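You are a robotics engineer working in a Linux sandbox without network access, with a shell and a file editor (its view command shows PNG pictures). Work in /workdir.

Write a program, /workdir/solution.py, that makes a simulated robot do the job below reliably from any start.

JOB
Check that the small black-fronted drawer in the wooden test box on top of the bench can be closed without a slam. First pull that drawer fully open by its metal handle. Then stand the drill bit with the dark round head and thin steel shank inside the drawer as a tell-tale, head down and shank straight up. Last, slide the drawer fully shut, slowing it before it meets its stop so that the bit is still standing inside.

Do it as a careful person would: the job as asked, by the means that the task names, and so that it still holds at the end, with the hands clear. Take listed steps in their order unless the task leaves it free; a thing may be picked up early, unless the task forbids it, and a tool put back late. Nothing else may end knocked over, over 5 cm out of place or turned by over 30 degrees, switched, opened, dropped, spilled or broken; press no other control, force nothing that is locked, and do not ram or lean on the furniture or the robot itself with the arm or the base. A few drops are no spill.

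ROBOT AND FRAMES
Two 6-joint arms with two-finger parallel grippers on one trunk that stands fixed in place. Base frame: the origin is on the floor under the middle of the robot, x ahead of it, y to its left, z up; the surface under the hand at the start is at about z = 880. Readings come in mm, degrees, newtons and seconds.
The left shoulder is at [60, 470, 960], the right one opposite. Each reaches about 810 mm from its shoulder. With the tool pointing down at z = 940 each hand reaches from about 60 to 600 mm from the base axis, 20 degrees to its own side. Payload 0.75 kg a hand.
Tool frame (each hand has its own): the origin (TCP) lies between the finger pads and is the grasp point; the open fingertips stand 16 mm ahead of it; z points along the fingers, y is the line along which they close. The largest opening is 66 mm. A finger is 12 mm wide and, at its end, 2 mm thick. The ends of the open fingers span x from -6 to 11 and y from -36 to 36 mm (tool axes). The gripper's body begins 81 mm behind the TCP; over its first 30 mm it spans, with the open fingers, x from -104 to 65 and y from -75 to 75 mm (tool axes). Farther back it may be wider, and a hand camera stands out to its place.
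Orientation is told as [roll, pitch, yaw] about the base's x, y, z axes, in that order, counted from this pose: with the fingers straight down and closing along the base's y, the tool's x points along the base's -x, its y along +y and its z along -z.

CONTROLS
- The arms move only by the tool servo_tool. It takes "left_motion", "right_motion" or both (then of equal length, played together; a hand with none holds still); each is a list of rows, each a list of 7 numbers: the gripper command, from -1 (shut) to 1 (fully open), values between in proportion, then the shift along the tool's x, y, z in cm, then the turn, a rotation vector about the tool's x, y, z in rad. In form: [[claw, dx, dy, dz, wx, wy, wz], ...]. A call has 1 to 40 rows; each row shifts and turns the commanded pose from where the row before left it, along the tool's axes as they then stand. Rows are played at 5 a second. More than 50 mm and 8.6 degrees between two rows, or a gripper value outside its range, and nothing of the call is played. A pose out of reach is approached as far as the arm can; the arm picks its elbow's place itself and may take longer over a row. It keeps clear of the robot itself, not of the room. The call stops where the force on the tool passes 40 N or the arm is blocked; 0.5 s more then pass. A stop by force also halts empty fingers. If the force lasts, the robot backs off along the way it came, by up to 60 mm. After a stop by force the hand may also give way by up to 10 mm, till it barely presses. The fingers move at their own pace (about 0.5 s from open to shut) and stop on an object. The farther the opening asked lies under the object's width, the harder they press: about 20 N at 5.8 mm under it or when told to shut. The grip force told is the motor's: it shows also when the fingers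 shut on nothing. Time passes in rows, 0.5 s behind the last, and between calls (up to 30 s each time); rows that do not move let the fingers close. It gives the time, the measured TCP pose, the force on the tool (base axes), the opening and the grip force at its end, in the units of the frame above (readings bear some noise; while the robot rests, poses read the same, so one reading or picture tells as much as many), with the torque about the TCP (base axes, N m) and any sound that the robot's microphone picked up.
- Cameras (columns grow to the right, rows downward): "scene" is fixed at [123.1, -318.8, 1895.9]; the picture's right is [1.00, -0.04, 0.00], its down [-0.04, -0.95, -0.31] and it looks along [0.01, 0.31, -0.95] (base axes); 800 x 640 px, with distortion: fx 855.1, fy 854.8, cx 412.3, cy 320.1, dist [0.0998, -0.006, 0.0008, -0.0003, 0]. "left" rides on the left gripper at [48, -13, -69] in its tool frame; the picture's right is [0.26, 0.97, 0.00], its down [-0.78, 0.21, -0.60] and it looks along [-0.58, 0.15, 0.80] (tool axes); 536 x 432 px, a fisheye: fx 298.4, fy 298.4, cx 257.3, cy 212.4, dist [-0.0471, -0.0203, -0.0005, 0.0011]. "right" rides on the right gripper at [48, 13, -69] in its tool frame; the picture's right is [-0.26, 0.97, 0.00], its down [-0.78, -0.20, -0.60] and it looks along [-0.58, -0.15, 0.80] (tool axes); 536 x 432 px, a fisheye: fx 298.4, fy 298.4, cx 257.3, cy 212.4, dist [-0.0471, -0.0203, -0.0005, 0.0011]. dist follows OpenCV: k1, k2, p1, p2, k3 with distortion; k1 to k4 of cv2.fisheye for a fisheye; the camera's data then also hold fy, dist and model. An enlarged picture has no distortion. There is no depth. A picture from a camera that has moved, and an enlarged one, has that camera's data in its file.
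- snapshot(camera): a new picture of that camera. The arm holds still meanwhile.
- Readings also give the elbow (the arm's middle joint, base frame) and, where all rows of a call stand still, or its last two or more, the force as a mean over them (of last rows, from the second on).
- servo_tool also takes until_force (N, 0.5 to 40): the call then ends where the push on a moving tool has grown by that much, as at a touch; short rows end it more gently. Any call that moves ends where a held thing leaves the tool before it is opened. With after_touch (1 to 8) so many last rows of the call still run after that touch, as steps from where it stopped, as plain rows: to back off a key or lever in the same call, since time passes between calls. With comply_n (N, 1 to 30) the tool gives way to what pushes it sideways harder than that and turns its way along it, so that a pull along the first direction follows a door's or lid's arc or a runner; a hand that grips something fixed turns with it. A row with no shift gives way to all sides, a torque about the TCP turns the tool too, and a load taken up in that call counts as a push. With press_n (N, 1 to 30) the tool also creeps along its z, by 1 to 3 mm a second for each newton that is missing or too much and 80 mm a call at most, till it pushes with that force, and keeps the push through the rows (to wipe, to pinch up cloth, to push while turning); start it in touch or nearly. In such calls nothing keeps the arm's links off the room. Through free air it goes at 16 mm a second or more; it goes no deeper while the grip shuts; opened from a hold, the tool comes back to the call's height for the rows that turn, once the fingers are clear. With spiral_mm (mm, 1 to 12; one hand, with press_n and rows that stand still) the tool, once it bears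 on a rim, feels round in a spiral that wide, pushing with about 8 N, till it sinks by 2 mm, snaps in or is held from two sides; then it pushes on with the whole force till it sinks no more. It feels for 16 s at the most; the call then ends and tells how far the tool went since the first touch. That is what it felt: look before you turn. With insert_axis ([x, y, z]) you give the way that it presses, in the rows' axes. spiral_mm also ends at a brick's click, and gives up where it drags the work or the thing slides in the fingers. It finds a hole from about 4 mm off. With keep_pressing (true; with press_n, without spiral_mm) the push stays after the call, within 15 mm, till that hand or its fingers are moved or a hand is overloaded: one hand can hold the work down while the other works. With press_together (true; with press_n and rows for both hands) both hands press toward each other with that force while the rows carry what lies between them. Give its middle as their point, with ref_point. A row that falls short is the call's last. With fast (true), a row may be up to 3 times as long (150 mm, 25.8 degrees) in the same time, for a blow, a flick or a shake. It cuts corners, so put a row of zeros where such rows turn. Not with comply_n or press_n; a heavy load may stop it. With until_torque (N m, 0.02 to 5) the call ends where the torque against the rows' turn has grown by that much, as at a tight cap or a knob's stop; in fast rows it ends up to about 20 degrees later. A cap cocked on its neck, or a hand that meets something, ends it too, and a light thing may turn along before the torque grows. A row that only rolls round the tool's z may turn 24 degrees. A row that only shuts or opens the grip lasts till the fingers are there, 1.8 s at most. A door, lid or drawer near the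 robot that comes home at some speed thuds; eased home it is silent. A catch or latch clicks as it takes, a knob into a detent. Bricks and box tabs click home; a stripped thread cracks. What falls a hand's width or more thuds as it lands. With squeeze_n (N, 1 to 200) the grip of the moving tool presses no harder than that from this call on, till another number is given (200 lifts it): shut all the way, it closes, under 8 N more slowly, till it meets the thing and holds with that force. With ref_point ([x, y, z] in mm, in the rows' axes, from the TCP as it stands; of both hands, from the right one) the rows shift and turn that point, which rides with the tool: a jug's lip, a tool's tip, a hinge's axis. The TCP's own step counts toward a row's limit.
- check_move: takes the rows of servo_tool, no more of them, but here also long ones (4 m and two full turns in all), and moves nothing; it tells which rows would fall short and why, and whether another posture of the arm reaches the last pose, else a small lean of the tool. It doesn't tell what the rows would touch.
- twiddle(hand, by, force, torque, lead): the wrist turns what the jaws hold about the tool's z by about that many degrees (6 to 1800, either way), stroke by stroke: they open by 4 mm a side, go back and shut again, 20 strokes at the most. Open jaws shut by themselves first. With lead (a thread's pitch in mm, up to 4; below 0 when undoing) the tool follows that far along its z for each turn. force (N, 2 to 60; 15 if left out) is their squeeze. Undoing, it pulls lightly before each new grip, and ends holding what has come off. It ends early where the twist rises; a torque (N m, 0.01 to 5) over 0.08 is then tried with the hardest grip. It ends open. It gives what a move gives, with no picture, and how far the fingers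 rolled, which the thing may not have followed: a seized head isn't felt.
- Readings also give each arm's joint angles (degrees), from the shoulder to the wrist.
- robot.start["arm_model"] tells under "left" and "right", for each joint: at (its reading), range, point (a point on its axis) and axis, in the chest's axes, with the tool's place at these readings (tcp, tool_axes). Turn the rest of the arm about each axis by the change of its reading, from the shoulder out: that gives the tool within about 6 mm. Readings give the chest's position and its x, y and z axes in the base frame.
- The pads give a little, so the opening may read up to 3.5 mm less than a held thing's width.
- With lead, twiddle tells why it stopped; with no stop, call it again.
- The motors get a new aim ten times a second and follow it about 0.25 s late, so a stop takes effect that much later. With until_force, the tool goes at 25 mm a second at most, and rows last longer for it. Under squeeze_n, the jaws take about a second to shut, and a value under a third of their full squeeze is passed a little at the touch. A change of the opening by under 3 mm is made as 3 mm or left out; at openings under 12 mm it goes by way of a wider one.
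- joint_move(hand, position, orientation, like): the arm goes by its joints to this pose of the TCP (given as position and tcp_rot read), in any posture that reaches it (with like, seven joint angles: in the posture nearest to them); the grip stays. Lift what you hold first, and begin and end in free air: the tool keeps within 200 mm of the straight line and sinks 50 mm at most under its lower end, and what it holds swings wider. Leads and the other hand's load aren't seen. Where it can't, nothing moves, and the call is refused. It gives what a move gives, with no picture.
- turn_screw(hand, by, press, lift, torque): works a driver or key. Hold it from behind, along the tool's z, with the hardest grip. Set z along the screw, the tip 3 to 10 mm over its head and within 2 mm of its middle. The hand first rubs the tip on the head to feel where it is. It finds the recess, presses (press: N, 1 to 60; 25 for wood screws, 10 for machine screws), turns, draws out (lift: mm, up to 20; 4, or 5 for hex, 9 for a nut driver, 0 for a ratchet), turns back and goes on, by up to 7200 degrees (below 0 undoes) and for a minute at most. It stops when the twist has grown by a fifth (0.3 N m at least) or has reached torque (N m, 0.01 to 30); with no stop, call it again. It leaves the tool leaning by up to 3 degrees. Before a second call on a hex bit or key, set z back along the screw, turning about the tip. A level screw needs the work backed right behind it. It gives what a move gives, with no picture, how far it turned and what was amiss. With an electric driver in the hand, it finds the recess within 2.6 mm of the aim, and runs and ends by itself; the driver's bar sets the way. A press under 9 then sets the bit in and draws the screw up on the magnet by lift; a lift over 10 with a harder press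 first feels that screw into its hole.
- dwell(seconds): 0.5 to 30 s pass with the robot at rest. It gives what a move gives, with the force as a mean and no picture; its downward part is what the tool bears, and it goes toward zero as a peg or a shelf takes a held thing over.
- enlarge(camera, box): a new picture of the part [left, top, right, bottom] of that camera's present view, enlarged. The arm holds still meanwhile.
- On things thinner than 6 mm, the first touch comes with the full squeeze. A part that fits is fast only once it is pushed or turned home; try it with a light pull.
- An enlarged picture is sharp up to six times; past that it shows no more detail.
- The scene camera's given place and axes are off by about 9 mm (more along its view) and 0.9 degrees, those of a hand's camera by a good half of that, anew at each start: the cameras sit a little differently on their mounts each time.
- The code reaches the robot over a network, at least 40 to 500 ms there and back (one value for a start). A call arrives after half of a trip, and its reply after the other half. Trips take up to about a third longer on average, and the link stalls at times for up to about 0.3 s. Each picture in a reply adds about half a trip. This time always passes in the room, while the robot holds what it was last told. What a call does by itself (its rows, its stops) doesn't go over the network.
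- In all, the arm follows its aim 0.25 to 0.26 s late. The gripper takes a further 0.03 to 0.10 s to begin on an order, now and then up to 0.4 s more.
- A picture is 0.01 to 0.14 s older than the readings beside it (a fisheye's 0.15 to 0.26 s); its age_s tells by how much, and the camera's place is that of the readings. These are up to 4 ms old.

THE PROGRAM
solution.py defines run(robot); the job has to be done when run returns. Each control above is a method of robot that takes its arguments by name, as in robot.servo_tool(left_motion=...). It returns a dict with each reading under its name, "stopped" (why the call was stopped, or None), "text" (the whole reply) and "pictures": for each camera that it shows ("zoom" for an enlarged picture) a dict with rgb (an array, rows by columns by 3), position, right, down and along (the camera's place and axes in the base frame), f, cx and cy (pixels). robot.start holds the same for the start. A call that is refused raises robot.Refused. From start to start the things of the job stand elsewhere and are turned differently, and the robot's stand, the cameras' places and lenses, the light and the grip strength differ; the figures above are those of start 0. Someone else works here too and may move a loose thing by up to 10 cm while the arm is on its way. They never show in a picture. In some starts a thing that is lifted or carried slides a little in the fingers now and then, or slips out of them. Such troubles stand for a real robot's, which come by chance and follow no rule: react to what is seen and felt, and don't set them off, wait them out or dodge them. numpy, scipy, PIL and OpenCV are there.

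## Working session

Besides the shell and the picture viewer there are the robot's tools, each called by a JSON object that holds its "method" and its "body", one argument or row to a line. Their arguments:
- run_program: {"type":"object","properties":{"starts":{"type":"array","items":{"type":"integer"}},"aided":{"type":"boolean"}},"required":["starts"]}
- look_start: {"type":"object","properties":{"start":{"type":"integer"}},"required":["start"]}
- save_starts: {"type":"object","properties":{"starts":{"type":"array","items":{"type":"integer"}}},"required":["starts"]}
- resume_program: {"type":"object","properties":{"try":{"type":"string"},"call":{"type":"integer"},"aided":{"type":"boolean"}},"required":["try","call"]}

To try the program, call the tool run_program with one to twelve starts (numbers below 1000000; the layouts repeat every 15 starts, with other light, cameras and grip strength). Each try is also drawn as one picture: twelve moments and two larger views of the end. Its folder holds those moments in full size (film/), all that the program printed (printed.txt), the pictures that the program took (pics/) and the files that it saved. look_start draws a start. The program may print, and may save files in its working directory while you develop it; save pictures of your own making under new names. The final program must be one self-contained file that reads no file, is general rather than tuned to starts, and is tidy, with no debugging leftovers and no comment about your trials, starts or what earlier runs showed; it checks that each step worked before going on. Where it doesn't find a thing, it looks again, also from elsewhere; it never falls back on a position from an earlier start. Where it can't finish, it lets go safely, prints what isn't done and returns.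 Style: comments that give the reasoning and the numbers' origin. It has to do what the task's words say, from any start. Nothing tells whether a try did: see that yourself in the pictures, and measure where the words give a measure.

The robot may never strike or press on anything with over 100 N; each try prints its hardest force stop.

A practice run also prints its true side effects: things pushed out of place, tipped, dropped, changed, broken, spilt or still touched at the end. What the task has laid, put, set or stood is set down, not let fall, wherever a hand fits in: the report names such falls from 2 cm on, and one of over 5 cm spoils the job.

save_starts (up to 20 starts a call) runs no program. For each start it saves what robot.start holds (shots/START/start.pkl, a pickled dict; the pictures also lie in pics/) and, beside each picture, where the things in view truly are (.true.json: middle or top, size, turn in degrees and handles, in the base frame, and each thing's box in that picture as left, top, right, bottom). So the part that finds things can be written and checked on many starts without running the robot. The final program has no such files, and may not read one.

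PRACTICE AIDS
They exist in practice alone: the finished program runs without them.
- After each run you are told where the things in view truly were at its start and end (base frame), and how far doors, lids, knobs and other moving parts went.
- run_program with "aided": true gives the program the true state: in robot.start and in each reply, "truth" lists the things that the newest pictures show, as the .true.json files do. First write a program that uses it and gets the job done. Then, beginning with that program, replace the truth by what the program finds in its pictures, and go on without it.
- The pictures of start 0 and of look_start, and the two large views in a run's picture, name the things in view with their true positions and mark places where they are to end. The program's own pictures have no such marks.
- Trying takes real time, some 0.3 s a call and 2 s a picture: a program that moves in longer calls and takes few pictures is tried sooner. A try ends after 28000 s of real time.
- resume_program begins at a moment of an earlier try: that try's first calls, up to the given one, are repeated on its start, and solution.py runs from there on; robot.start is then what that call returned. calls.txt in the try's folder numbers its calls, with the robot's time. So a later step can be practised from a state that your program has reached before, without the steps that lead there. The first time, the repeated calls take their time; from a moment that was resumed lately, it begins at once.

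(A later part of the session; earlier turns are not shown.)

```bash
cd /workdir; sed -n '/^ 88 R/,/^ 9[6-9] R/p' runs/013_start6/trace.txt | cut -c1-125; python3 dev/show.py 3 1.0 c70,0,470,330 13.6:53,91,99 13.8:8,10,14 2>&1 | tail -1
```

```text
 88 R bring<pick_bit           t158 p[ 358.8 -197.5  939.3] lag[ 1.7  3.1 -1.8] r0.8 F[-10  -9   0] g32.0
 89   bit err[ 4.8  4.7 -2.5] lean[2.5 4. ] head 0.70 shank 0.86 ([359.0, -197.0, 914.0], 0)
 90 R pick_bit<put_bit_in      t160 p[ 358.7 -196.4  939.5] lag[ 1.8  2.  -2. ] r1.0 F[-9 -8  1] g8.7
held [21.3 -0.5 50.6] 25.4 foot [  -6.2 -351.8  -71.4] share 0.67 [358.0, -196.0, 915.0] 1
 92 R pick_bit<put_bit_in      t162 p[ 359.4 -196.7  969.3] lag[ 1.1  2.3 13.2] r1.7 F[  0   0 -11] g8.7
held [32.6  0.4 74.6] 25.4 foot [  -8.9 -352.5  -64.8] share 0.82 [358.0, -197.0, 918.0] 1
place r10.7 [-95. -44. -29.] h90 t26 room18.8
   !! 94 stopped in row 5 (right hand): the held thing left the tool; the commanded pose is now the measured one []
 94 R carry<carry_beside       t166 p[ 310.4 -196.3 1001.8] lag[0. 0. 0.] r0.0 F[3 2 2] g0.0
Trying again: stopped in row 5 (right hand): the held thing left the tool; the commanded pose is now the measured one.
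 95 R withdraw<raise_right_hand t168 p[ 308.8 -197.2 1003.4] lag[1.6 0.9 6.4] r0.8 F[-3 -3 -9] g0.0
 96 R withdraw<raise_right_hand t170 p[ 304.3 -210.7 1031.2] lag[ 1.1 -0.3 10. ] r1.3 F[  1   1 -11] g0.0
```

View /workdir/view/a.png

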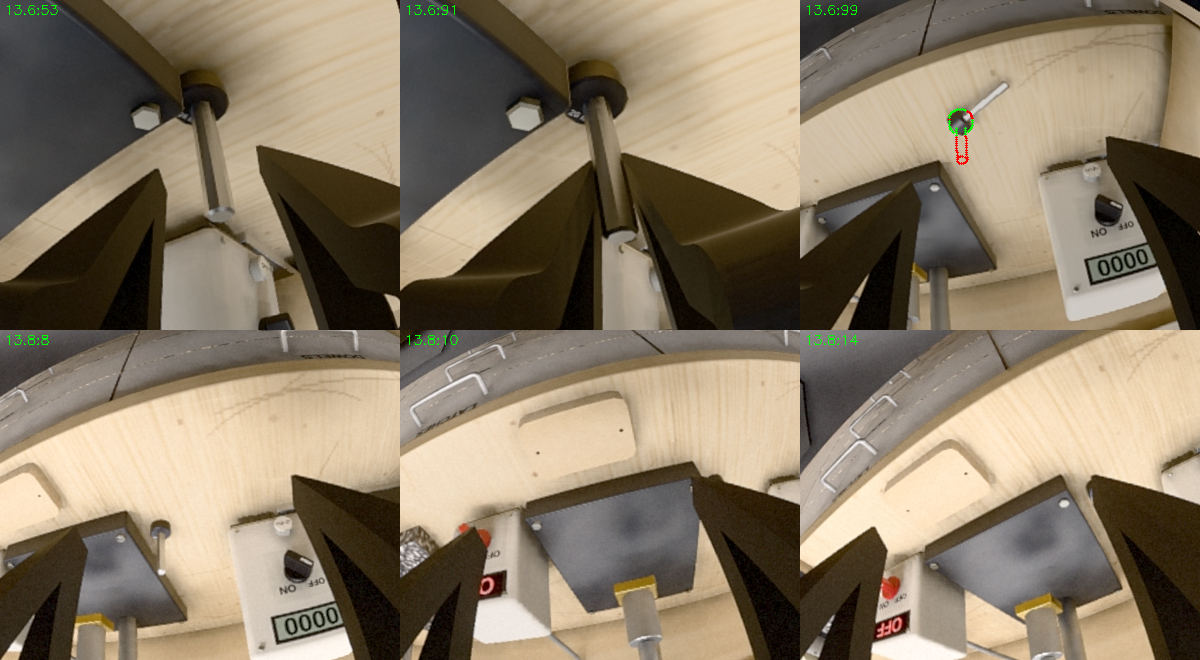

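```bash
cd /workdir; ls; ls runs dev src; wc -l src/* dev/*; cat dev/build.sh
```

```text
__pycache__
dev
pics
runs
shots
solution.py
src
start0
view
dev:
ba.py
base.py
build.sh
c7.npy
core0.py
dr.py
fing.py
geo.py
harness.py
mont.py
ov.py
p1.py
p2.py
p3.py
p4.py
plan.py
show.py
tb.py
tf.py

runs:
002_start1
003_start7
004_start7
005_start7
008_start7
009_start7
010_start0
010_start1
010_start2
010_start3
010_start4
010_start5
011_start2
012_start1
012_start2
012_start4
012_start5
012_start6
013_start1
013_start2
013_start6
013_start8

src:
10_vision.py
20_arm.py
30_job.py
  358 src/10_vision.py
  185 src/20_arm.py
  436 src/30_job.py
   48 dev/ba.py
   53 dev/base.py
    4 dev/build.sh
    1 dev/c7.npy
  166 dev/core0.py
   46 dev/dr.py
   48 dev/fing.py
   48 dev/geo.py
   78 dev/harness.py
   16 dev/mont.py
   10 dev/ov.py
   39 dev/p1.py
   54 dev/p2.py
   16 dev/p3.py
   13 dev/p4.py
   12 dev/plan.py
   24 dev/show.py
   35 dev/tb.py
   25 dev/tf.py
 1715 total
#!/bin/bash
cd /workdir
if [ "$1" = final ]; then cat src/*.py > solution.py; else cat src/*.py dev/harness.py > solution.py; fi
python3 -m py_compile solution.py && wc -l solution.py
```

```bash
cd /workdir; cat src/10_vision.py
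```

```text
import itertools
from collections import namedtuple

import cv2
import numpy as np
from scipy.spatial.transform import Rotation

# ---------------------------------------------------------------------------- measures (mm, degrees)
# The drawer's frame has its origin in the middle of the handle's bar, x into the box, y left, z up.
# The sizes of drawer, bit, fingers and bench machines were measured in camera pictures.
BENCH_Z = 880                    # given; only a first guess, every grasp is aimed by a close picture
HANDLE_Z = 68                    # the bar over the bench
FRONT_X, FRONT_Y, FRONT_Z = 35, 124.7, 49.7     # face of the black front, its half width and half height
BAR_RADIUS, LEG_Y = 4.7, 45
TRAVEL = 220                     # from shut to the runners' stop
FLOOR_Z, WALL_Z, WALL_Y = -29, 35, 94           # the tray's floor, top and inner face of its side walls
HEAD_RADIUS, HEAD_HEIGHT, SHANK_RADIUS, BIT_LENGTH = 12.9, 14, 4.9, 69
OPEN_GAP = 66
X, Y, Z = np.eye(3)


# ---------------------------------------------------------------------------- geometry
def norm(v):
    return np.linalg.norm(v, axis=-1)


def unit(v):
    return v / (norm(v)[..., None] + 1e-9)


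def turn(vector):
    return Rotation.from_rotvec(np.asarray(vector, float), degrees=True).as_matrix()


def turn_of(matrix):
    return Rotation.from_matrix(matrix).as_rotvec(degrees=True)


def angle(a, b):
    return np.degrees(np.arccos(np.clip(unit(a) @ unit(b), -1, 1)))


def swing(a, b):
    """The smallest turn that takes the direction a to b."""
    return turn(unit(np.cross(a, b)) * angle(a, b))


def grid(*ranges):
    return np.stack(np.meshgrid(*ranges, indexing="ij"), axis=-1).reshape(-1, len(ranges)).astype(float)


# ---------------------------------------------------------------------------- pictures
class View:
    """A fisheye picture with its camera's place; pixels that show nothing of the room are NaN."""

    def __init__(self, picture, eye, axes):
        self.eye, self.axes = eye, axes
        self.focal = np.array([picture["f"], picture["fy"]])
        self.centre = np.array([picture["cx"], picture["cy"]])
        self.dist = picture["dist"]
        self.image = cv2.GaussianBlur(picture["rgb"].astype(np.float32), (0, 0), 0.7)
        rows, cols = np.indices(self.image.shape[:2])
        # The lens's circle of light ends at about 55 degrees.
        self.image[np.hypot(cols - self.centre[0], rows - self.centre[1]) > 0.96 * self.focal[0]] = np.nan

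    def pixel(self, points):
        seen = (points - self.eye) @ self.axes
        side = norm(seen[..., :2]) + 1e-9
        a = np.minimum(np.arctan2(side, seen[..., 2]), 1.4)
        k, s = self.dist, a * a
        radius = a * (1 + s * (k[0] + s * (k[1] + s * (k[2] + s * k[3]))))
        return seen[..., :2] * (radius / side)[..., None] * self.focal + self.centre

    def colour(self, pixels):
        table = np.zeros((pixels.size // 2000 + 1, 1000, 2), np.float32)    # remap takes only short rows
        table.flat[:pixels.size] = pixels.ravel()
        colours = cv2.remap(self.image, table, None, cv2.INTER_LINEAR, borderValue=(np.nan,) * 3)
        return colours.reshape(-1, 3)[:pixels.size // 2].reshape(*pixels.shape[:-1], 3)

    def lightness(self, points):
        """On a log scale, so that differences do not depend on the exposure."""
        return np.log(self.colour(self.pixel(points)).mean(axis=-1) + 15)

    def hide_fingers(self, tcp, axes, gap):
        mask = np.zeros(self.image.shape[:2], np.uint8)
        for side in (-1, 1):
            points = finger_points(gap, side)
            outline = self.pixel(points[points[:, 2] >= -60] @ axes.T + tcp)        # the rest lies behind the camera
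            cv2.fillConvexPoly(mask, cv2.convexHull(outline.astype(np.int32)), 1)
        self.image[cv2.dilate(mask, np.ones((7, 7), np.uint8)) > 0] = np.nan


# A thing's outline is a table of samples on its edges. Each row holds a point, the edge's direction, the
# way to its lighter side, and whether that side is sure to be lighter (else any change of colour counts).
def edge(a, b, light, count, sure=True):
    a, b = np.array(a, float), np.array(b, float)
    points = a + (b - a) * ((np.arange(count) + 0.5) / count)[:, None]
    return np.hstack([points, np.tile([*unit(b - a), *light, sure], (count, 1))])


def rod(a, b, radius, eye, count, outside, sure=True):
    """The two flanks of a round rod as seen from the eye; outside is 1 for a dark rod, -1 for a light one."""
    a, b = np.array(a, float), np.array(b, float)
    along = unit(b - a)
    to_eye = eye - a - along * ((eye - a) @ along)
    near = radius / max(norm(to_eye), 1.01 * radius)
    flanks = [near * unit(to_eye) + side * np.sqrt(1 - near ** 2) * np.cross(along, unit(to_eye)) for side in (-1, 1)]
    return np.vstack([edge(a + radius * out, b + radius * out, outside * out, count, sure) for out in flanks])


def rim(height, radius, facing, eye, count, sure):
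    """That part of an upright cylinder's top (facing 1) or bottom rim (-1) that bounds it as seen from the eye."""
    a = np.linspace(0, 2 * np.pi, count, endpoint=False)
    out = np.stack([np.cos(a), np.sin(a), 0 * a], axis=1)
    points = radius * out + height * Z
    bounds = (((eye - points) * out).sum(axis=1) > 0) != (facing * (eye[2] - height) > 0)
    return np.hstack([points, np.cross(Z, out), unit(out + facing * Z), np.full((count, 1), sure)])[bounds]


def trace(view, edges, place, axes):
    """Where the edges lie in the picture for one pose or many, and the ways along and across them."""
    points, ahead, light = (edges[:, i:i + 3] @ np.swapaxes(axes, -1, -2) for i in (0, 3, 6))
    points = points + place[..., None, :]
    pixels = view.pixel(points)
    along = unit(view.pixel(points + ahead) - pixels)
    across = along[..., ::-1] * [1, -1]
    across *= np.sign((across * (view.pixel(points + light) - pixels)).sum(axis=-1))[..., None]
    return pixels, along, across


def colour_step(light, dark, sure):
    """The rise from dark to light, and the level that it has to be measured against."""
    change = light - dark
    rise = np.where(sure, change.mean(axis=-1), np.sqrt((change ** 2).mean(axis=-1)))
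    return np.nan_to_num(rise), np.nan_to_num((light + dark).mean(axis=-1)) / 2 + 25


def support(view, edges, places, axes, width, enough):
    """How well each of many poses explains the picture; faint edges count like strong ones from enough on."""
    pixels, _, across = trace(view, edges, places, axes)
    rise, level = colour_step(view.colour(pixels + width * across), view.colour(pixels - width * across), edges[:, 9] > 0)
    return np.tanh(rise / level / enough).mean(axis=-1)


def match(view, edges, place, axes, reach):
    """Looks up to reach pixels across each edge sample for the nearest clear step of colour."""
    pixels, along, across = trace(view, edges, place, axes)
    offsets = np.arange(-reach - 1.5, reach + 1.6, 0.5)
    line = pixels[:, None] + offsets[:, None] * across[:, None]
    profile = sum(view.colour(line + d * along[:, None]) for d in (-1.5, 0, 1.5)) / 3
    middle = len(offsets) // 2
    visible = np.isfinite(profile[:, middle - 4:middle + 5]).all(axis=(1, 2))
    rise, level = colour_step(profile[:, 4:], profile[:, :-4], edges[:, 9:] > 0)
    peak = (rise[:, 1:-1] >= rise[:, :-2]) & (rise[:, 1:-1] > rise[:, 2:])
    contrast = np.where(peak, (rise / level)[:, 1:-1], 0)
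    offsets = offsets[3:-3]
    enough = np.where(edges[:, 9:] > 0, 0.3, 0.08)
    best = np.argmax(np.minimum(contrast, enough) * (1 - 0.5 * (offsets / reach) ** 2), axis=1)
    n = np.arange(len(best))
    before, top, after = rise[n, best], rise[n, best + 1], rise[n, best + 2]
    found = visible & (contrast[n, best] > 0.04)        # the grain of the picture stays under 4 %
    shift = np.clip(0.25 * (before - after) / np.minimum(before - 2 * top + after, -1e-6), -0.5, 0.5)
    offset = offsets[best] + shift
    return pixels + offset[:, None] * across, across, offset, found, visible


class Fit:
    """The pose at which an outline lies on the picture's edges.

    outline(eye) gives the edges as seen from a point in the thing's own frame. The fit begins at the given pose,
    searches with one reach after the other, and is held near prior by slack (3 x mm, 3 x degrees).
    """

    def __init__(self, view, outline, place, axes, slack, reaches, prior=None):
        place0, axes0 = prior or (place, axes)
        stiffness = 1 / np.array(slack, float) ** 2
        change = np.concatenate([place - place0, turn_of(axes @ axes0.T)])
        for reach in reaches:
            edges = outline((view.eye - place) @ axes)
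            target, across, _, found, _ = match(view, edges, place, axes, reach)
            for _ in range(4):
                trials = change + np.vstack([np.zeros(6), 0.01 * np.eye(6)])
                points = edges[:, :3] @ np.swapaxes(turn(trials[:, 3:]) @ axes0, 1, 2) + place0 + trials[:, None, :3]
                misses = ((view.pixel(points) - target) * across).sum(axis=-1)
                slope = (misses[1:] - misses[0]) / 0.01
                weighted = slope * found / (1 + (misses[0] / max(0.8, reach / 4)) ** 2)
                change = change - np.linalg.solve(weighted @ slope.T + np.diag(stiffness),
                                                  weighted @ misses[0] + stiffness * change)
            place, axes = place0 + change[:3], turn(change[3:]) @ axes0
        self.place, self.axes = place, axes
        self.edges = outline((view.eye - place) @ axes)
        _, _, offset, found, self.visible = match(view, self.edges, place, axes, 4)
        # From near, a round thing's facets stand off its outline by some 0.5 mm.
        self.hits = found & (np.abs(offset) < max(1.5, 0.5 * view.focal[0] / norm(place - view.eye) + 0.4))

    def share(self, part=slice(None), least=1):
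        """The share of a part's visible samples that lie on an edge; at least so many are asked for."""
        return self.hits[part].sum() / max(self.visible[part].sum(), least)


def best_apart(places, scores, spacing, count):
    """The numbers of the best scores whose places lie apart."""
    picks, scores = [], scores.copy()
    while len(picks) < count and np.isfinite(scores.max()):
        picks.append(np.argmax(scores))
        scores[norm(places - places[picks[-1]]) < spacing] = -np.inf
    return picks


# ---------------------------------------------------------------------------- the fingers
# Cuts through a finger from tip to root (tool axes): z, from x to x, and from y to y beyond half the opening.
FINGER = np.array([(16, -2, 10, 0, 2), (-29, -25, 17, 3, 24), (-50, -37, 27, 5, 25), (-60, -33, 27, 6, 25),
                   (-81, -22, 22, 6, 25)], float)


def finger_points(gap, side):
    """Points on the four edges of a finger."""
    z = np.array([16, 5, -6, -17, -29, -40, -50, -60, -81.0])
    x0, x1, y0, y1 = (np.interp(-z, -FINGER[:, 0], column) for column in FINGER.T[1:])
    return np.vstack([np.stack([x, side * (y + gap / 2), z], axis=1) for x in (x0, x1) for y in (y0, y1)])


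def find_fingers(view):
    """Fits the open black fingers in a view whose camera is given in tool axes."""
    edges = []
    for side in (-1, 1):
        y = side * (OPEN_GAP / 2 + 0.3)
        near, far = (9.2, y, 16), (-1.1, y, 16)
        edges += [edge(near, far, Z, 6), edge(far, (-18.9, y + side * 4.7, -35), -X, 14),
                  edge(near, (16.4, y + side * 16.2, -20), X, 14)]
    edges = np.vstack(edges)
    shifts = grid(*[np.arange(-14, 15, 2)] * 3)         # the mount is off by up to about 12 mm
    best = shifts[np.argmax(support(view, edges[::2], shifts, np.eye(3), 4, 0.8))]
    return Fit(view, lambda eye: edges, best, np.eye(3), [4, 4, 5, 0.4, 0.4, 0.4], (6, 3, 3), (np.zeros(3), np.eye(3)))


# ---------------------------------------------------------------------------- the drawer's front
def front_outline(eye):
    """The black front within its lighter surroundings, and the bright handle before it."""
    x, y, z = FRONT_X, FRONT_Y, FRONT_Z
    panel = np.vstack([edge((x, 4 - y, s * z), (x, y - 4, s * z), s * Z, 36) for s in (-1, 1)]
                      + [edge((x, s * y, 4 - z), (x, s * y, z - 4), s * Y, 14) for s in (-1, 1)])
    # Seen from steeply above, the bar covers the middle of the lower edge.
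    at_bar = panel[:, :3] + (eye - panel[:, :3]) * x / (x - eye[0])
    covered = (np.abs(at_bar[:, 1]) < LEG_Y + 6) & (np.abs(at_bar[:, 2]) < 14)
    legs = [rod((12, s * LEG_Y, 0), (x - 4, s * LEG_Y, 0), BAR_RADIUS - 0.4, eye, 4, -1) for s in (-1, 1)]
    return np.vstack([panel[~covered], rod((0, 12 - LEG_Y, 0), (0, LEG_Y - 12, 0), BAR_RADIUS, eye, 12, -1), *legs])


def fit_front(view, place, axes, doubt):
    """Finds the front within about doubt (mm) of a pose, which may also be askew by some degrees.

    Several edges run side by side here, and a fit settles on the nearest. So a crowd of poses is bred first:
    the best are changed at random in ever smaller steps.
    """
    chance = np.random.default_rng(0)
    places, turns = place[None], axes[None]
    for step in doubt * 0.6 ** np.arange(1, 7):
        edges = front_outline((view.eye - places[0]) @ turns[0])[::2]
        parents = chance.integers(len(places), size=1500)
        places = np.vstack([places, places[parents] + chance.normal(0, step, (1500, 3))])
        turns = np.vstack([turns, turn(chance.normal(0, 0.3 + step / 8, (1500, 3))) @ turns[parents]])
        width = 1.5 + 0.7 * step * view.focal[0] / norm(place - view.eye)
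        best = best_apart(places, support(view, edges, places, turns, width, 0.5), step / 2, 40)
        places, turns = places[best], turns[best]
    poses = [(place, axes), *zip(places[:8], turns)]
    fits = [Fit(view, front_outline, *pose, [10, 10, 10, 3, 3, 3], (5, 3, 3)) for pose in poses]
    fit = max(fits, key=lambda fit: fit.hits.sum())
    panel = fit.edges[:, 0] > FRONT_X - 1
    return fit if fit.share(panel, 30) > 0.8 and fit.share(~panel, 16) > 0.4 else None


def find_front(view, places, yaws):
    """Tries the places and yaws for a dark panel of the front's size, and fits front and handle at the best."""
    border = [(y, s * FRONT_Z, 0, s) for y in np.linspace(-100, 100, 6) for s in (-1, 1)]
    border = np.array(border + [(s * FRONT_Y, z, s, 0) for z in (-25, 25) for s in (-1, 1)])
    points, out = np.insert(border[:, :2], 0, FRONT_X, axis=1), np.insert(border[:, 2:], 0, 0, axis=1)
    turns, scores = turn(np.outer(yaws, Z)), []
    for axes in turns:
        light, dark = (view.lightness((points + d * out) @ axes.T + places[:, None]) for d in (14, -12))
        scores.append(np.nan_to_num(np.clip(light - dark, -1, 1), nan=0.2).mean(axis=1))
    fits = [fit_front(view, places[i], turns[np.argmax(scores, axis=0)[i]], 25)
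            for i in best_apart(places, np.max(scores, axis=0), 40, 3)]
    return max(filter(None, fits), key=lambda fit: fit.hits.sum(), default=None)


# ---------------------------------------------------------------------------- the bit
# Its frame has the origin in the middle of the head, and z along the shank.
FOOT = HEAD_HEIGHT / 2
TIP = BIT_LENGTH - FOOT


def head_outline(eye):
    edges = np.vstack([rod(-FOOT * Z, (FOOT - 1) * Z, HEAD_RADIUS, eye, 3, 1),
                       rim(-FOOT, HEAD_RADIUS - 0.2, -1, eye, 32, True), rim(FOOT - 0.5, HEAD_RADIUS - 0.2, 1, eye, 32, True)])
    # The shank stands before a part of the head's rim, or behind it.
    off_shank = np.abs(edges[:, :3] @ unit(np.cross(Z, eye))) > SHANK_RADIUS + 1.5
    return edges[off_shank | (edges[:, 2] < 0)]


def shank_outline(eye):
    """The steel mirrors the room, so it may be lighter or darker than what lies behind it. Its end shows as a disc."""
    return np.vstack([rod((FOOT + 4) * Z, (TIP - 3) * Z, SHANK_RADIUS, eye, 14, 1, False),
                      rim(TIP - 0.4, SHANK_RADIUS - 0.4, 1, eye, 14, False), rim(TIP - 1, SHANK_RADIUS, -1, eye, 14, False)])


def bit_outline(eye):
    return np.vstack([head_outline(eye), shank_outline(eye)])


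# head and shank are the shares of their outlines that the picture bears out.
Bit = namedtuple("Bit", "place axis head shank", defaults=(1, 1))


def fit_head(view, place, axis):
    per_mm = view.focal[0] / norm(place - view.eye)
    reaches = (round(8 * per_mm) + 2, round(2 * per_mm) + 2, 3)
    head = Fit(view, head_outline, place, swing(Z, axis), [15, 15, 15, 3, 3, 3], reaches)
    return Bit(head.place, axis, head.share(least=20), 0)


def fit_whole(view, place, axes, reach):
    whole = Fit(view, bit_outline, place, axes, [10, 10, 10, 3, 3, 3], (round(reach) + 1, 2))
    on_head = whole.edges[:, 9] > 0
    return Bit(whole.place, whole.axes[:, 2], whole.share(on_head, 20), whole.share(~on_head, 20))


def fit_bit(view, place, axis):
    """Fits the head near the place, then swings the shank up to 15 degrees off the axis to where both flanks show."""
    head, axes = fit_head(view, place, axis), swing(Z, axis)
    leans = grid(*[np.arange(-15, 15.1, 1.0)] * 2, [0])
    trials = axes @ turn(leans)
    width = max(1.2, 0.6 * view.focal[0] / norm(head.place + TIP * axis - view.eye))    # half a step, in pixels
    scores = support(view, shank_outline((view.eye - head.place) @ axes), head.place, trials, width, 0.12)
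    bit = fit_whole(view, head.place, trials[np.argmax(scores - 0.05 * (norm(leans) / 15) ** 2)], width)
    # In some light the shank can't be told from the wood that it mirrors; then the head alone counts.
    return bit if bit.shank > 0.7 and bit.head > head.head - 0.07 else head._replace(shank=min(bit.shank, 0.7))


def likeness(bit):
    """Above 1 for the true bit: its head shows all round, or, beside something as dark, the shank makes up for that."""
    return bit.head + 0.4 * bit.shank


def dark_spots(view, places, count):
    """Those of the places that look most like a dark spot of the head's size with light all round it."""
    sight = unit(places - view.eye)
    side = unit(np.cross(sight, view.axes[:, 1]))
    a = np.linspace(0, 2 * np.pi, 12, endpoint=False)[:, None]
    circle = np.cos(a) * side[:, None] + np.sin(a) * np.cross(sight, side)[:, None]
    inner = np.nan_to_num(view.lightness(places[:, None] + 7 * circle), nan=6)
    outer = np.nan_to_num(view.lightness(places[:, None] + 21 * circle), nan=0)
    # A third of either ring may fall on the shank, or on something dark close by.
    inner, outer = np.sort(inner, axis=1)[:, :8], np.sort(outer, axis=1)[:, 4:]
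    scores = (outer[:, 0] + outer.mean(axis=1) - inner[:, -1] - inner.mean(axis=1)) / 2
    return [places[i] for i in best_apart(places, scores, 25, count) if scores[i] > 0.35]
```

```bash
cd /workdir; cat src/20_arm.py
```

```text
# ---------------------------------------------------------------------------- the arms
class Trouble(Exception):
    """A step did not work."""


class Stopped(Trouble):
    """The robot ended a move by itself."""


SHOULDERS = {"left": np.array([60, 470, 960.0]), "right": np.array([60, -470, 960.0])}
TOOL_DOWN = np.diag([-1.0, 1.0, -1.0])
WRIST_BACK = 200                 # from the TCP to the wrist's middle
STRETCH = 582                    # upper arm and forearm measure 606 together; the elbow must stay a little bent


def leaning(heading, tilt):
    """Tool axes with the fingers leaning from straight down toward a heading, and closing level."""
    return turn(np.multiply.outer(heading, Z)) @ turn(np.multiply.outer(tilt, -Y)) @ TOOL_DOWN


def camera_pose(picture):
    return np.array(picture["position"], float), np.array([picture[k] for k in ("right", "down", "along")], float).T


class Arm:
    """One arm with its camera. aim is the commanded pose; place and axes are where the soft joints got to."""

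    def __init__(self, robot, name):
        self.robot, self.name = robot, name
        self.skew = np.eye(3)           # how the tool truly stands to its reading
        self.read(robot.start)
        self.aim, self.aim_axes, self.asked_gap = self.place, self.axes, OPEN_GAP
        picture = robot.start["pictures"][name]
        eye, axes = camera_pose(picture)
        self.told_mount = self.mount = ((eye - self.place) @ self.axes, self.axes.T @ axes)
        self.mount_share, self.lightest = 0, picture["rgb"]
        self.calibrate(picture)

    def read(self, reply):
        self.place = np.array(reply[self.name + "_position"], float)
        rotation = Rotation.from_euler("xyz", reply[self.name + "_tcp_rot"], degrees=True)
        self.axes = rotation.as_matrix() @ TOOL_DOWN @ self.skew
        self.gap, self.force = reply[self.name + "_finger_gap"], norm(reply[self.name + "_contact_force"])

    def calibrate(self, picture):
        """Finds how the camera truly sits, from its view of the open fingers.

        The black fingers stay put while the room changes behind them, so the lightest of all pictures shows them best.
        """
        self.lightest = np.maximum(self.lightest, picture["rgb"])
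        eye, axes = self.told_mount
        fingers = find_fingers(View(dict(picture, rgb=self.lightest), eye, axes))
        if fingers.share() > max(0.6, self.mount_share):
            self.mount, self.mount_share = ((eye - fingers.place) @ fingers.axes, fingers.axes.T @ axes), fingers.share()

    def look(self):
        picture = self.robot.snapshot(camera=self.name)["pictures"][self.name]
        if self.mount_share < 0.95 and self.gap > OPEN_GAP - 1:
            self.calibrate(picture)
        # The camera's told pose gives the tool's at the very moment of the picture.
        eye, axes = camera_pose(picture)
        axes = Rotation.from_matrix(axes @ self.told_mount[1].T).as_matrix()
        self.place, self.axes = eye - axes @ self.told_mount[0], axes @ self.skew
        view = View(picture, self.place + self.axes @ self.mount[0], self.axes @ self.mount[1])
        view.hide_fingers(self.place, self.axes, self.gap)
        return view

    def true_up(self, fit, axes):
        """Corrects the wrist's readings by a seen thing whose true axes are known; gives where that thing then is."""
        correction = axes @ fit.axes.T
        change = self.axes.T @ correction @ self.axes
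        self.skew, self.axes, self.aim_axes = self.skew @ change, self.axes @ change, self.aim_axes @ change
        return self.place + correction @ (fit.place - self.place)

    def go(self, place=None, axes=None, gap=None, speed=140):
        """Moves the aim in a straight line (speed in mm/s), and waits till the arm has followed."""
        place = self.aim if place is None else np.array(place, float)
        axes = self.aim_axes if axes is None else axes
        self.asked_gap = self.asked_gap if gap is None else gap
        claw = 2 * self.asked_gap / OPEN_GAP - 1
        shift = self.skew @ self.aim_axes.T @ (place - self.aim)
        spin = self.skew @ turn_of(self.aim_axes.T @ axes)
        count = int(np.ceil(max(5 * norm(shift) / speed, norm(spin) / 6, 1)))       # 5 rows a second
        rows = [[claw, *(shift / count / 10 @ turn(spin * i / count)), *np.radians(spin / count)]
                for i in range(count)] + [[claw] + [0] * 6]
        for i in range(0, len(rows), 40):
            reply = self.robot.servo_tool(**{self.name + "_motion": np.array(rows[i:i + 40], float).tolist()})
            self.read(reply)
            if reply["stopped"]:
                self.aim, self.aim_axes = self.place, self.axes
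                raise Stopped(reply["stopped"])
        self.aim, self.aim_axes = place, axes

    def lower_to(self, place, axes, gap=None, speed=70):
        """For a move downward: the joints' friction leaves the hand some 7 mm over its aim."""
        self.go(place - 7 * Z, axes, gap, speed)

    def bring(self, place, axes=None, speed=40, within=3.0):
        """Brings the hand itself to the place: the aim leads it by as much as it trails now.

        Only for moves that go on the way of the last one, since a joint that turns round first sticks.
        """
        for _ in range(3):
            self.go(self.aim + place - self.place, axes, speed=speed)
            miss = norm(place - self.place)
            if miss < within:
                break
            if miss > 9:        # more than friction ever leaves
                raise Trouble(f"something is in the {self.name} hand's way")

    def lag(self, way):
        return (self.aim - self.place) @ way

    def feel(self, way, limit):
        """Creeps on along a way that the hand is moving already, till it meets something; tells whether it did.

        The force reading is mostly friction, but the arm is a spring of about 1.5 N/mm: a hand that falls
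        6 mm further behind its aim than it was presses with some 9 N. That push is then taken back.
        """
        lags = [self.lag(way)] * 2
        for _ in range(int(limit / 2.5)):
            try:
                self.go(self.aim + 2.5 * way, speed=8)
            except Stopped:
                return True
            push = self.lag(way) - np.median(lags)
            # Where the arm is stiffer, the reading nears the robot's own limit of 40 N sooner.
            if push > 6 or (push > 3.5 and self.force > 32):
                self.go(self.aim - push * way, speed=15)
                return True
            lags.append(self.lag(way))
        return False

    def withdraw(self, distance):
        """Backs off along the fingers; the aim rises first, as the shoulder sticks for about 15 mm."""
        self.go(self.aim + max(0, 8 - self.lag(Z)) * Z, speed=40)
        self.go(self.aim - distance * self.aim_axes[:, 2], speed=50)


# ---------------------------------------------------------------------------- room for the hand
def box_points(low, high):
    points = grid(*[np.linspace(a, b, int((b - a) / 16) + 2) for a, b in zip(low, high)])
    return points[((points == low) | (points == high)).sum(axis=1) >= 2]


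def right_hand_points(gap):
    """Points on the edges of the fingers, their rail, the motor, the camera and the wrist (tool axes)."""
    boxes = [((-32, -75, -104), (30, 75, -81)), ((-110, -22, -150), (-55, 22, -98)),
             ((42, 4, -88), (64, 22, -66)), ((-25, -30, -225), (25, 30, -104))]
    return np.vstack([finger_points(gap, -1), finger_points(gap, 1)] + [box_points(*box) for box in boxes])


# What stands fixed on the bench, as boxes in the shut drawer's frame.
MACHINES = [((44, -130, -68), (345, 130, 66)),          # test box
            ((40, -262, -68), (140, -138, 115)),        # runner tester
            ((18, -215, 15), (40, -185, 45)),           # its knob
            ((29, -207, -35), (40, -193, -21)),         # its button
            ((-10, -565, -68), (270, -375, -38)),       # foot of the press
            ((72, -530, -38), (230, -435, 450)),        # its ram, head and lever
            ((-30, -680, -68), (80, -580, 62)),         # heater
            ((-135, 236, -68), (400, 256, 600))]        # partition


def drawer_boxes(out):
    """Handle, front and side walls of the drawer, when it stands out so far."""
    boxes = [((-5, -50, -5), (FRONT_X, 50, 5)), ((FRONT_X, -FRONT_Y, -FRONT_Z), (50, FRONT_Y, FRONT_Z)),
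             ((50, WALL_Y, -38), (310, WALL_Y + 7, WALL_Z)), ((50, -WALL_Y - 7, -38), (310, -WALL_Y, WALL_Z))]
    return [(low - out * X, high - out * X) for low, high in np.array(boxes, float)]


def clearance(tcps, axes, gap, boxes, doubt):
    """The right hand's least distance to the boxes for many poses, if these may lie sideways by doubt."""
    points = right_hand_points(gap) @ np.swapaxes(axes, 1, 2) + tcps[:, None]
    least = np.full(len(tcps), np.inf)
    for low, high in boxes:
        beyond = np.maximum(low - points, points - high) - doubt * (X + Y)
        least = np.minimum(least, (norm(np.maximum(beyond, 0)) + np.minimum(beyond.max(axis=-1), 0)).min(axis=1))
    return least


def reach_left(tcps, axes, shoulder):
    """How much further the arm could stretch."""
    return STRETCH - norm(tcps - WRIST_BACK * axes[..., 2] - shoulder)
```

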